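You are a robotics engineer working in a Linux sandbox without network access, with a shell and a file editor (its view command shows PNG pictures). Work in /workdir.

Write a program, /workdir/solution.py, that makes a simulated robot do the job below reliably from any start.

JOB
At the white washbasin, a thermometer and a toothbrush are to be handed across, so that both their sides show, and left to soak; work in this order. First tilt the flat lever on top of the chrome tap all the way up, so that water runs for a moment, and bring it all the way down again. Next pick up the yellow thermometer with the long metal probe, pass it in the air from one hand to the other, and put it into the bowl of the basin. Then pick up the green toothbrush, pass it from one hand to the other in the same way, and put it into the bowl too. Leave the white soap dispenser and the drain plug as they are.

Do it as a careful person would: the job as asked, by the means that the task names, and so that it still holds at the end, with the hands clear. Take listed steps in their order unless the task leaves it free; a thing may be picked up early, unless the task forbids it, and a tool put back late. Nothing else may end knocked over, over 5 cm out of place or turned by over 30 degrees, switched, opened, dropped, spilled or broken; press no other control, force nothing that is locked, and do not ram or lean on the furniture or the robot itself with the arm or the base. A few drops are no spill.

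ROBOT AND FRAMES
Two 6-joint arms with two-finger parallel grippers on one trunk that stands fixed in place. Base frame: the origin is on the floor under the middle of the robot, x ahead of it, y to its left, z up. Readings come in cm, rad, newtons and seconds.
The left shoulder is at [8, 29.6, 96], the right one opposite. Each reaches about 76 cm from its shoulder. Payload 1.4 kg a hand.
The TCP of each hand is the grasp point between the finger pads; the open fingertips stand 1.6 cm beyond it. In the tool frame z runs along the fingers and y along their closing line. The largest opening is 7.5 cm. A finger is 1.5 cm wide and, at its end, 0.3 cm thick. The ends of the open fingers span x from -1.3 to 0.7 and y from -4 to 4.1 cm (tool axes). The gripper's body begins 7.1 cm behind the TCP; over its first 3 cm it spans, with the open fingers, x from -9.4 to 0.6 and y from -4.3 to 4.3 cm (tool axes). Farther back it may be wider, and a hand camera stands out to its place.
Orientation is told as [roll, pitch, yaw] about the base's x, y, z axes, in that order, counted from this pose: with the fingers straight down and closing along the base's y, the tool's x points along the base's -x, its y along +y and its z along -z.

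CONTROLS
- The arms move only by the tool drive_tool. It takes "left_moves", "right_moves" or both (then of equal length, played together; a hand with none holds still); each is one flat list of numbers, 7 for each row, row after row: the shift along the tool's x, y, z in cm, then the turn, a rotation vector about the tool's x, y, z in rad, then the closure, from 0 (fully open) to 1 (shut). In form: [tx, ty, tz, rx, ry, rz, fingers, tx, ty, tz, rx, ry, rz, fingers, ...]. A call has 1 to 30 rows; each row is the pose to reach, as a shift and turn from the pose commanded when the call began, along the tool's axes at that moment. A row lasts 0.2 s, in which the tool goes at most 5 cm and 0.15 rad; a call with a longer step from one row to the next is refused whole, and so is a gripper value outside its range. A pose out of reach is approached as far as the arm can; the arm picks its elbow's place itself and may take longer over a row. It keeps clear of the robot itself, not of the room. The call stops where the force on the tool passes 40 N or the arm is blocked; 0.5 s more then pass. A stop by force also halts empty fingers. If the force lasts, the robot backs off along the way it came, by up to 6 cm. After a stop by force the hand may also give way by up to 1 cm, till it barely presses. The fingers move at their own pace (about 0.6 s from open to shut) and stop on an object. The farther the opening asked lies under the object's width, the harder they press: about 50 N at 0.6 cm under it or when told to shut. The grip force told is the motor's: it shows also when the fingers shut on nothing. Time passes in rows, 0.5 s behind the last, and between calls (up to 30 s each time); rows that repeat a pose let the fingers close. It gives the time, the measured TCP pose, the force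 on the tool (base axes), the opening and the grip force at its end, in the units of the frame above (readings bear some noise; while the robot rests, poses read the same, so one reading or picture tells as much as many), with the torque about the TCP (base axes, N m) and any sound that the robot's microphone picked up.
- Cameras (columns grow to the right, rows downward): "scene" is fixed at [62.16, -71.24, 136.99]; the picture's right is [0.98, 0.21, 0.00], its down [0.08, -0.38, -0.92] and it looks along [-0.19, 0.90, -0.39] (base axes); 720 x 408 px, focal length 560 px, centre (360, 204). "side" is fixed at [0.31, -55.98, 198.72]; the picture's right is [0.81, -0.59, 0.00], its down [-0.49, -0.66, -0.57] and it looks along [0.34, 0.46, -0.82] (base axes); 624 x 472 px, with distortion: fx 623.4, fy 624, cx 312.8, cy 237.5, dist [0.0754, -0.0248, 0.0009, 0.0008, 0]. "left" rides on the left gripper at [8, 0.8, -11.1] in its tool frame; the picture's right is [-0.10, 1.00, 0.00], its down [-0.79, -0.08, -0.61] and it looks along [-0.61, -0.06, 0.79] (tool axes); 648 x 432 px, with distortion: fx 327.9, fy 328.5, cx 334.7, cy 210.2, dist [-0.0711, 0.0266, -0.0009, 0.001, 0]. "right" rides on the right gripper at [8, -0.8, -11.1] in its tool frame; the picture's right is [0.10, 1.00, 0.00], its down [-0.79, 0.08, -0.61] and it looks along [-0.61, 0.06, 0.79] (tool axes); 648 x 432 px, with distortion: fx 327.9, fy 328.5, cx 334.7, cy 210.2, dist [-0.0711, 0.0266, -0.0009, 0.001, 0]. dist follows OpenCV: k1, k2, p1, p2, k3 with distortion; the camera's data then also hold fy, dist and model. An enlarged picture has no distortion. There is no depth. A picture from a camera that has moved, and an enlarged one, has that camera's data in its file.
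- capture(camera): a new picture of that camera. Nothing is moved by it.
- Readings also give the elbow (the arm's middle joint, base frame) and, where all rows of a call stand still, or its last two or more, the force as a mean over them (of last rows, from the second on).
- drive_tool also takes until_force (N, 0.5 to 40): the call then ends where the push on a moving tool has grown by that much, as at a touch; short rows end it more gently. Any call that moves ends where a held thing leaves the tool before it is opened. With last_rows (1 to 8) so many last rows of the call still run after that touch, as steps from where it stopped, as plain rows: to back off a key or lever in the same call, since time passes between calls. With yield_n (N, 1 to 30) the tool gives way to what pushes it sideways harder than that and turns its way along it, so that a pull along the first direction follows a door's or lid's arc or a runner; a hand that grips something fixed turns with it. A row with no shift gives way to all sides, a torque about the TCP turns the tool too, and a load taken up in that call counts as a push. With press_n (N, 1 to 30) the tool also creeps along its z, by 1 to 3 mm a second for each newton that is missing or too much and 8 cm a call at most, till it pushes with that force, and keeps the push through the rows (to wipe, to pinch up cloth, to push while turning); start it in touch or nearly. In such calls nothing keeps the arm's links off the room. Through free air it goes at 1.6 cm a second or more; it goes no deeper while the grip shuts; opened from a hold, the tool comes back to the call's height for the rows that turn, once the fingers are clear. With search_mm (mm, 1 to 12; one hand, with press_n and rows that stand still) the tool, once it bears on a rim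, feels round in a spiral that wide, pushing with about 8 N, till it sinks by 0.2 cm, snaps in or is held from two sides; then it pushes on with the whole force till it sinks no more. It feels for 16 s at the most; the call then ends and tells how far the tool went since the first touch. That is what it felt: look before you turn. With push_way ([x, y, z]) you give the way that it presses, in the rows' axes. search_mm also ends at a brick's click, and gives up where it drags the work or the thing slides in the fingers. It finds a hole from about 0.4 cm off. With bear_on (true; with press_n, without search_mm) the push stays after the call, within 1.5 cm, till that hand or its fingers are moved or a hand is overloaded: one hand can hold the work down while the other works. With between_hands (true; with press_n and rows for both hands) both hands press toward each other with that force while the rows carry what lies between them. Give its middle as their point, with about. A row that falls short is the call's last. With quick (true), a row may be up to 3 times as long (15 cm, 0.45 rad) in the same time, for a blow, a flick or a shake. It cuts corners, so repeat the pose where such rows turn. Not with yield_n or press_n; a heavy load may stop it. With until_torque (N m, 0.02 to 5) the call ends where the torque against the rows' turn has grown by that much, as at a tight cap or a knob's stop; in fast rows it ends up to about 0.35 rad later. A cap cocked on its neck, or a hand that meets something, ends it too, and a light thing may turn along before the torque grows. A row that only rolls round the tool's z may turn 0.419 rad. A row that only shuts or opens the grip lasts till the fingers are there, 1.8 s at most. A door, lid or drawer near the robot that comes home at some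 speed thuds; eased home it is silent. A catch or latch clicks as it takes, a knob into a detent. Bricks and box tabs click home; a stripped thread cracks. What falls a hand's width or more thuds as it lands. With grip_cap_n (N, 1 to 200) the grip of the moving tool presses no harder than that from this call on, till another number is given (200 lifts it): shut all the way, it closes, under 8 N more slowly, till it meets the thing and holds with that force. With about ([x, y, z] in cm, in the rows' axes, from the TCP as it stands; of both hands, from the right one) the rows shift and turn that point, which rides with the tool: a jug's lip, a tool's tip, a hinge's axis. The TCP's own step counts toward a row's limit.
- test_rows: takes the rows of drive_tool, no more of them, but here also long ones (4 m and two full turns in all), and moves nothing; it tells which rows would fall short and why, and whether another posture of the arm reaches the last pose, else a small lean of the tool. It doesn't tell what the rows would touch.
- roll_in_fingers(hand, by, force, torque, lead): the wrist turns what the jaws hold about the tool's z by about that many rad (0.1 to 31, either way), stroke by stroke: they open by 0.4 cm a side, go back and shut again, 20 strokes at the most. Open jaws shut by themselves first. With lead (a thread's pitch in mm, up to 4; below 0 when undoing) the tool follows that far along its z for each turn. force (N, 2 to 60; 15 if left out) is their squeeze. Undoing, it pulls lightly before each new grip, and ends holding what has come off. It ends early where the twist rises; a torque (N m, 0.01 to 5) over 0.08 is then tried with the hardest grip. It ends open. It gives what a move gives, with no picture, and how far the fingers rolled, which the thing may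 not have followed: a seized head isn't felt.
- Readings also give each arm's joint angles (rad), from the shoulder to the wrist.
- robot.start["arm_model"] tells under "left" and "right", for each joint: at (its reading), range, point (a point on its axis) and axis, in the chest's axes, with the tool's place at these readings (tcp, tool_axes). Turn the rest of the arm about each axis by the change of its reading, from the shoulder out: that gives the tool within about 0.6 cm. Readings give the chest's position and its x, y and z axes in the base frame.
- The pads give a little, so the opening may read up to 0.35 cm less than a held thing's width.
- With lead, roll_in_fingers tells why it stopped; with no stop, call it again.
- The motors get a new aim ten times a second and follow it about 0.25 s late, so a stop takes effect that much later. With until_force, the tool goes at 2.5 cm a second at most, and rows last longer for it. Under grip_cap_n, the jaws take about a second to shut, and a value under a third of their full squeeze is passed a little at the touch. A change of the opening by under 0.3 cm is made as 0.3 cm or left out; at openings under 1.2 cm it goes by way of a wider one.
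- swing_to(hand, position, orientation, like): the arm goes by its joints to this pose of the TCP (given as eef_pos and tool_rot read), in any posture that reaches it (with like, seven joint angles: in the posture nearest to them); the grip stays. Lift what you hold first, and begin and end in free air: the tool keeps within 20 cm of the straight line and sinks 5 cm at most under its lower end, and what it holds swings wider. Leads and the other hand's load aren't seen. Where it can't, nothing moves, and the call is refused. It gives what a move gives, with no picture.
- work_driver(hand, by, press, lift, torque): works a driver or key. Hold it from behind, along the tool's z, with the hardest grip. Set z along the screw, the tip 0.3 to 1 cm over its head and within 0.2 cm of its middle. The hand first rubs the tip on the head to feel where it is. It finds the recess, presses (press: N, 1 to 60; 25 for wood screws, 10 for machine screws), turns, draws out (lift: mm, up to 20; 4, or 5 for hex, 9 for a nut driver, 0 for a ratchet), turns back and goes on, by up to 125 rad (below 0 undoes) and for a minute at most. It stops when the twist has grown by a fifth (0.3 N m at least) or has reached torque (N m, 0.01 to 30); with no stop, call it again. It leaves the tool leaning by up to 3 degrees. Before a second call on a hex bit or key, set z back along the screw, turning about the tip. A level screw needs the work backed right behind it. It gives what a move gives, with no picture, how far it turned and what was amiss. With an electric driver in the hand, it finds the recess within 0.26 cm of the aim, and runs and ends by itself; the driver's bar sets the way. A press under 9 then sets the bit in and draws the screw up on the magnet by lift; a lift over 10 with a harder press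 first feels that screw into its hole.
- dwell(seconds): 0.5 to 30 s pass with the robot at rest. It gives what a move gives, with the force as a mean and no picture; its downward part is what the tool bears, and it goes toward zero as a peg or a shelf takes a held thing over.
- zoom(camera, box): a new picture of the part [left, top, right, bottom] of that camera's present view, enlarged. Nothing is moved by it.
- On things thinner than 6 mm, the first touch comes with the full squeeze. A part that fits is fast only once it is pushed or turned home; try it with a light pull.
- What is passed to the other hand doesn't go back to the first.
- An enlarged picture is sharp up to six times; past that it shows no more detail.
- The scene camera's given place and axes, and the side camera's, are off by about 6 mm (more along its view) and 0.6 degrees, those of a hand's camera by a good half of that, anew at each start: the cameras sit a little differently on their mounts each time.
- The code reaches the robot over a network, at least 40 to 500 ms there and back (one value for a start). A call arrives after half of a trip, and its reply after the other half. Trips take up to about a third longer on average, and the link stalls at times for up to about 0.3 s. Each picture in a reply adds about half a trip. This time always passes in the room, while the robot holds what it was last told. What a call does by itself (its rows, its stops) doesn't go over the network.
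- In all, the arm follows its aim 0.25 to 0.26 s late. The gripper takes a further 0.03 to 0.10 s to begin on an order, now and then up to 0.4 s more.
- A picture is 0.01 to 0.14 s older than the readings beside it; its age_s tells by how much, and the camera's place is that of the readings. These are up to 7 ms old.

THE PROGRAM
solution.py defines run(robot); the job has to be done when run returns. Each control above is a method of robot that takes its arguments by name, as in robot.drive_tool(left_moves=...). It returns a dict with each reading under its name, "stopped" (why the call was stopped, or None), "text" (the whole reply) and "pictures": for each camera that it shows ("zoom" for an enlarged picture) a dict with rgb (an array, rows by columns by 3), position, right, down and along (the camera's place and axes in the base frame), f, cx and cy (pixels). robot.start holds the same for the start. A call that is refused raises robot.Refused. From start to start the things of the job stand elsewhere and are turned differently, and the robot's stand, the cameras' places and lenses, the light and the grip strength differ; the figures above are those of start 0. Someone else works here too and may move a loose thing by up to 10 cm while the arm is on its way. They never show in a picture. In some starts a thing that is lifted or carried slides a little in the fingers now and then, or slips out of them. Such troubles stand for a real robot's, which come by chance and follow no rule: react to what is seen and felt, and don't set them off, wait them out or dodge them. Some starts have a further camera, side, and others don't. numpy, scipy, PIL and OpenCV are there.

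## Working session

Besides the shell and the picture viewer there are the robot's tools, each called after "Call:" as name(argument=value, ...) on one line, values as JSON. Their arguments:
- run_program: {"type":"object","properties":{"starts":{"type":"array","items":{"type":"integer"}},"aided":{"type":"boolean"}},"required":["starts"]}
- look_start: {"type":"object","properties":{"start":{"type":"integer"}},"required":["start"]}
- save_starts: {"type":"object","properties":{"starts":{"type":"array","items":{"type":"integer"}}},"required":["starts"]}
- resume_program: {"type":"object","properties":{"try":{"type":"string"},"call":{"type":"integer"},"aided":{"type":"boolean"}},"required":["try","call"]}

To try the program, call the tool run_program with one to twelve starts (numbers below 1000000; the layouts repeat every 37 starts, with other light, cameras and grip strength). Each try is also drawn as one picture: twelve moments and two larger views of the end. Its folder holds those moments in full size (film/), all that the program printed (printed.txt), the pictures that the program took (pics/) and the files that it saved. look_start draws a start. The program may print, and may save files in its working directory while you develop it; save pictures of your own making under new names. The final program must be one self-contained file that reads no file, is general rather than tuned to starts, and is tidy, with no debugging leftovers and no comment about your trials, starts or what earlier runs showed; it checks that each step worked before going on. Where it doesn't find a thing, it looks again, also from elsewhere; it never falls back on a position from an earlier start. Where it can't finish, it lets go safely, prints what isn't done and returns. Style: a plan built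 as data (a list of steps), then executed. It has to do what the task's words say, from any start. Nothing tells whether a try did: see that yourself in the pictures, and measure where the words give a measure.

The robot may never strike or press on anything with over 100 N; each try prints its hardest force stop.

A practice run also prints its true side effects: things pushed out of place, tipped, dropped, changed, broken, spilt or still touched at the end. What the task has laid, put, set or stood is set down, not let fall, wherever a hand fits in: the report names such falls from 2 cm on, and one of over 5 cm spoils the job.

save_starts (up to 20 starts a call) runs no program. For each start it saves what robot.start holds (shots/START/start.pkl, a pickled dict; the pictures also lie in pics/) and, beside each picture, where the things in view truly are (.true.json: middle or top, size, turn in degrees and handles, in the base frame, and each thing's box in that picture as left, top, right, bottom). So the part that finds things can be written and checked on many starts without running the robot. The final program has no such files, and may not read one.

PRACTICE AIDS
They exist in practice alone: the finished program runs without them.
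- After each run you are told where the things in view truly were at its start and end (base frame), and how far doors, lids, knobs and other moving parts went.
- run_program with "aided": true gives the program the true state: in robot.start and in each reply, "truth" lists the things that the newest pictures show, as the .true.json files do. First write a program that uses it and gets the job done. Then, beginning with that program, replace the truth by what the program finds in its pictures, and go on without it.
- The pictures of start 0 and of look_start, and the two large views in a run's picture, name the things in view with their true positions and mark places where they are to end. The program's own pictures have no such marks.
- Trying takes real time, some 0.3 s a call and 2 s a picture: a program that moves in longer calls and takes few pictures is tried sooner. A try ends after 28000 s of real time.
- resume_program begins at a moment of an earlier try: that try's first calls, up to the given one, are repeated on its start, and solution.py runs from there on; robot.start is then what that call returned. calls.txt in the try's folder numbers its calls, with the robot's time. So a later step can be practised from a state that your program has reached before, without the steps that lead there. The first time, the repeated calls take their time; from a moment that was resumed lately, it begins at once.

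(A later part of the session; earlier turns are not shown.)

```bash
cd /workdir && sed -n 588,626p solution.py && sed -n 805,846p solution.py && sed -n 1272,1302p solution.py && sed -n 1503,1584p solution.py && sed -n 1665,1736p solution.py
```

```text
class Setback(Exception):
    """A step didn't work, or a thing has slipped out of the fingers."""


def connect(start, end, free, stray):
    """A way of free straight legs between two sets of joint readings, by trees that grow from both, or None."""
    if free(start, end):
        return [start, end]
    trees, chance = ([[start]], [[end]]), np.random.default_rng(0)
    for turn in range(600):
        own, far = trees[turn % 2], trees[1 - turn % 2]
        aim = start + chance.uniform(-0.1, 1.1) * (end - start) + chance.normal(0, [0.15, 0.2, 0.2, 0.4, 0.4, 0.5])
        branch = min(own, key=lambda way: np.linalg.norm(way[-1] - aim))
        if chance.random() < 0.5:
            aim = stray(branch[-1], chance.normal(0, 4, 3))
        else:
            aim = branch[-1] + (aim - branch[-1]) * min(1, chance.uniform(0.1, 0.6) / np.linalg.norm(aim - branch[-1]))
        if aim is not None and free(branch[-1], aim):
            own.append(branch + [aim])
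            other = min(far, key=lambda way: np.linalg.norm(way[-1] - aim))
            if free(aim, other[-1]):
                way = own[-1] + other[::-1]
                return way[::-1] if turn % 2 else way
    return None


def straighten(way, free):
    """The way with its corners cut, as far as that is free."""
    for _ in range(2 * (len(way) > 2)):
        points = [q for a, b in zip(way, way[1:]) for q in np.linspace(a, b, 3, endpoint=False)] + way[-1:]
        way, at = way[:1], 0
        while at < len(points) - 1:
            at = next((far for far in range(len(points) - 1, at + 1, -1) if free(points[at], points[far])), at + 1)
            way.append(points[at])
    return way



    def set_opening(self, opening, **options):
        return self.drive([self.q], opening, rest=3, **options)

    def route(self, end, margin):
        """Joint readings to pass through on a free way to the end, or None. A held thing stays low over the basin."""
        others = self.cell.obstacles(self)
        ends = [(self.tool(q)[:3, 3], self.cell.gaps(self.balls(q), others)) for q in (self.q, end)]
        beyond = max(0, *(box_distance(at, *CARRY_ZONE) + 0.5 for at, _ in ends))

        def clear(q):
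            place = self.tool(q)[:3, 3]
            needed = np.min([gaps - 0.35 + 0.15 * max(0, np.linalg.norm(place - at) - 7) for at, gaps in ends], axis=0)
            astray = self.load is not None and box_distance(place, *CARRY_ZONE) > beyond
            return not astray and (self.cell.gaps(self.balls(q), others) > np.minimum(margin, needed)).all()

        def free(start, stop):
            points = np.linspace(stop, start, 1 + int(np.abs(stop - start).max() / 0.025), endpoint=False)
            return self.chain.leeway(stop).min() > 0.05 and all(map(clear, points))

        way = connect(self.q, end, free, lambda q, by: self.solve(shifted(self.tool(q), by)))
        return None if way is None else straighten(way, free)

    def travel(self, goal, opening=None, margin=2.0, step=3.0):
        """Go to a pose, clear of the room and the other arm, and slowly near them. Tells whether the hand got there.

        The fingers close on the way, but they open only at its end.
        """
        end, opening = self.solve(goal), self.opening if opening is None else opening
        way = None if end is None else self.route(end, margin) or self.route(end, 1.2) or self.route(end, 0.6)
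        if way is None:
            return False
        others, path = self.cell.obstacles(self), [self.q]
        for corner in way[1:]:
            for q in self.rows(path[-1], corner, step):
                path += self.rows(path[-1], q, np.clip(self.cell.room(self.balls(q), others).min(), 1.0, 1.1 * step))
            path[-1:] = [corner + share * (path[-2] - corner) for share in (0.4, 0.1, 0)]
        arrived = self.drive(path[1:], min(opening, self.opening), push=NO_PUSH)
        return arrived and (opening == self.opening or self.set_opening(opening))

    # ------------------------------------------------------------ looking

    return cost


def missed_before(thing, tool):
    """A cost for a tool pose like one that didn't work."""
    return 0.6 * sum(np.all(np.less(apart(tool, each), [2.5, 14 * DEG])) for each in thing.missed)


def cheapest(options, further_cost):
    """Of options (cost, ...), the one whose cost and further cost are least together. None if none will do."""
    best, least = None, 10.0
    for option in sorted(options, key=lambda each: each[0]):
        if option[0] >= least:
            break
        total = option[0] + further_cost(*option[1:])
        if total < least:
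            best, least = option[1:], total
    return best


def in_bowl(thing):
    return thing.pose is not None and thing.balls(thing.pose)[:, 2].max() < DECK - 2


def best_grasp(hand, thing, options):
    """Of options (cost, tool, opening), the grasp in the thing's frame and the opening that suit the arm, or None."""
    others = hand.cell.obstacles(hand, but=thing)
    best = cheapest(options, lambda tool, _: arm_cost(hand, [backed(tool, by) for by in (-1.5, 6)], others))
    return None if best is None else (inv(thing.pose) @ best[0], best[1])




def second_grasp(thing, lean):
    """Where the other hand takes the held thing, from the opposite side: its tool's pose in the holder's tool frame."""
    def cost(tool):
        outward = np.linalg.norm(tool[:3, 3] - thing.grip[:3, 3]) / thing.half[0]
        return lack(finger_gap(np.eye(4), tool), 2.2) + 0.05 * outward ** 2

    offsets = np.linspace(-1, 1, 21) * (thing.half[0] - 1.7)
    return min((seat(thing.grip) @ OPPOSITE @ grasp(offset, 0.3, lean) for offset in offsets), key=cost)


def reach_cost(taker, tool, least):
    return arm_cost(taker, [backed(tool, by) for by in (-2.5, 0, 8)], taker.cell.lying(), least)


def plan_pass(cell, thing):
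    """The giver's tool pose over the bowl, or None. Both cameras are on the robot's side."""
    giver, taker, lying = thing.holder, cell.other(thing.holder), cell.lying()
    grasps, options = {lean: second_grasp(thing, lean) for lean in (18, 28)}, []
    held = np.r_[gripper_balls(6.0, giver.side), thing.balls(thing.grip)]
    places = itertools.product((-20, -23), (3, 7, 11), (92.5, 95))
    for (x, y, z), heading, pitch in itertools.product(places, (115, 126, 137, 150), (0, 12, 24)):
        frame = pose([x, y, z], rot(heading * DEG * Z) @ rot(-pitch * DEG * Y) @ axes_from(-giver.side * Y, X))
        tool = frame @ inv(seat(thing.grip))
        from_plug = carry_balls(tool, thing.balls(thing.grip))[:, :2] - PLUG[:2]
        over_plug = lack(np.linalg.norm(from_plug, axis=1).min(), PLUG_RADIUS + 3)
        cost = 0.05 * (z - 92.5) + (pitch / 60) ** 2 + 0.4 * over_plug + 0.02 * abs(y - 5) + missed_before(thing, tool)
        for lean, second in grasps.items():
            both = carry_balls(tool, np.r_[held, carry_balls(second, gripper_balls(FULL_OPENING, taker.side))])
            options.append((cost + 3 * lack(cell.room(both, lying), 3.5) + 0.1 * (lean < 20), tool, tool @ second))
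    best = cheapest(options, lambda tool, second: arm_cost(giver, [tool], lying, 2.5) + reach_cost(taker, second, 3.0))
    return None if best is None else best[0]


def reach_across(giver, taker):
    """Bring the taker's open fingers round the held thing. Gives the thing's pose as the taker sees it, or None."""
    thing, views = giver.load, []
    frame = giver.tool() @ thing.grip
    options = [(((lean - 26) / 25) ** 2, second_grasp(thing, lean)) for lean in (12, 18, 23, 28, 33)]
    best = cheapest(options, lambda second: reach_cost(taker, giver.tool() @ second, 1.8))
    if best is None:
        return None
    for distance in (7.0, 3.5, 0.0):
        giver.feel_load()
        goal = backed(frame @ inv(thing.grip) @ best[0], distance)
        if not (taker.settle(goal, within=0.25, step=1.0) if views else taker.travel(goal, FULL_OPENING - 1.5)):
            return None
        views.append(taker.look(at_basin=not views))
        fit = thing.fit(giver.tool() @ thing.grip, Thing.OFFERED, views)
        frame = frame if fit is None else fit[0]
    return frame


def pass_across(cell, name):
    thing = cell.things[name]
    if thing.holder in (None, thing.taker):
        return
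    giver, taker = thing.holder, cell.other(thing.holder)
    for _ in range(4):
        offer = plan_pass(cell, thing)
        if offer is None or not giver.travel(offer, step=2.0):
            stand_by(taker)
            check_grip(giver)
            continue
        check_grip(giver)
        frame = reach_across(giver, taker)
        if frame is not None and pinch(taker, thing):
            taker.hold(giver.release(), frame)
            thing.taker = taker
            giver.set_opening(taker.width + 2.5)
            giver.slide(backed(giver.tool(), 7), step=1.0, push=NO_PUSH)
            taker.set_opening(0, push=NO_PUSH)
            return
        thing.missed.append(offer)
        if apart(taker.tool(), giver.tool())[0] < 12:
            taker.slide(backed(taker.tool(), 6), push=NO_PUSH)
    raise Setback(f"the {name} couldn't be passed across")


# ---------------------------------------------------------------- laying in the bowl

    if not in_bowl(thing):
        raise Setback(f"the {name} didn't come to lie in the bowl")


def set_down(cell, name):
    """Lower a thing that is still held straight onto the basin, and let it go."""
    hand = cell.things[name].holder
    if hand is not None:
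        hand.slide(touching_down(hand, hand.tool()), step=0.5)
        let_go(hand, None)


# ---------------------------------------------------------------- the job

def look_over(cell):
    """Let the left hand find its bearings, and both hands see the things."""
    for hand, lookout in ((cell.right, 0), (cell.left, 0), (cell.left, 1)):
        if hand.travel(LOOKOUTS[hand.name][lookout], FULL_OPENING):
            survey(hand)


def stand_back(cell):
    if not all([stand_by(cell.left), stand_by(cell.right)]):
        raise Setback("the hands didn't come clear")


Step = collections.namedtuple("Step", "part action arguments", defaults=[()])
TRIES = 5  # for each part of the job; after a setback that part is begun again

PLAN = [
    Step("finding the basin", find_basin),
    Step("running the tap", fork_lever),
    Step("running the tap", swing_lever, ["up"]),
    Step("running the tap", let_run, [1.0]),
    Step("running the tap", swing_lever, ["down"]),
    Step("running the tap", leave_lever),
    Step("looking for the things", look_over),
    *(Step(f"handing the {name} across into the bowl", action, [name])
      for name in ("thermometer", "toothbrush") for action in (pick_up, pass_across, lay_in_bowl)),
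    Step("taking the hands away", stand_back),
]


def troubles(robot):
    """What a step may fail by: its own checks, a refused call, or a picture that can't be worked out."""
    return Setback, robot.Refused, ValueError, cv2.error


def make_safe(cell):
    """Leave the tap shut, what is held laid down and the hands clear, as far as each of these can be done."""
    at_lever = apart(cell.right.tool(), fork_pose(cell.lever))[0] < 3
    actions = [(swing_lever, "down"), (leave_lever,)] * bool(at_lever)
    actions += [(action, name) for name in cell.things for action in (lay_in_bowl, set_down)]
    for action, *arguments in actions + [(stand_back,)] * cell.bearings.found:
        with contextlib.suppress(*troubles(cell.robot)):
            action(cell, *arguments)


def run(robot):
    cell, parts, setbacks, index = Cell(robot), [step.part for step in PLAN], collections.Counter(), 0
    while index < len(PLAN):
        step = PLAN[index]
        try:
            step.action(cell, *step.arguments)
            index += 1
        except troubles(robot) as trouble:
            make_safe(cell)
            setbacks[step.part] += 1
            index = parts.index(step.part)
            if setbacks[step.part] == TRIES:
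                print(f"Not done: {', '.join(dict.fromkeys(parts[index:]))} ({trouble}).")
                return
```

```bash
cd /workdir && ls runs/037_start326 runs/037_start332; cat ev.sh; for d in runs/037_start*; do echo "$d calls=$(wc -l < $d/calls.txt) printed=$(wc -c < $d/printed.txt) last=$(tail -1 $d/calls.txt | cut -c1-70)"; done
```

```text
runs/037_start326:
calls.txt
film
film.png
pics
printed.txt
solution.py

runs/037_start332:
calls.txt
film
film.png
pics
printed.txt
solution.py
#!/bin/sh
for d in runs/$1_*; do r=$(grep -E "!|FAIL|RAISE|False|None" $d/dbg.txt | cut -c1-150); [ -n "$r$(cat $d/printed.txt)" ] && echo "== $d" && echo "$r" && head -3 $d/printed.txt; done; date
runs/037_start324 calls=91 printed=0 last=91 259.9 s drive_tool
runs/037_start325 calls=96 printed=0 last=96 236.6 s drive_tool
runs/037_start326 calls=117 printed=0 last=117 317.4 s drive_tool
runs/037_start327 calls=91 printed=0 last=91 257.4 s drive_tool
runs/037_start328 calls=94 printed=0 last=94 236.4 s drive_tool
runs/037_start329 calls=90 printed=0 last=90 238.0 s drive_tool
runs/037_start330 calls=97 printed=0 last=97 251.1 s drive_tool
runs/037_start331 calls=95 printed=0 last=95 258.1 s drive_tool
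runs/037_start332 calls=146 printed=0 last=146 341.3 s drive_tool
runs/037_start333 calls=95 printed=0 last=95 241.1 s drive_tool
runs/037_start334 calls=97 printed=0 last=97 245.8 s drive_tool
runs/037_start335 calls=93 printed=0 last=93 237.5 s drive_tool
```

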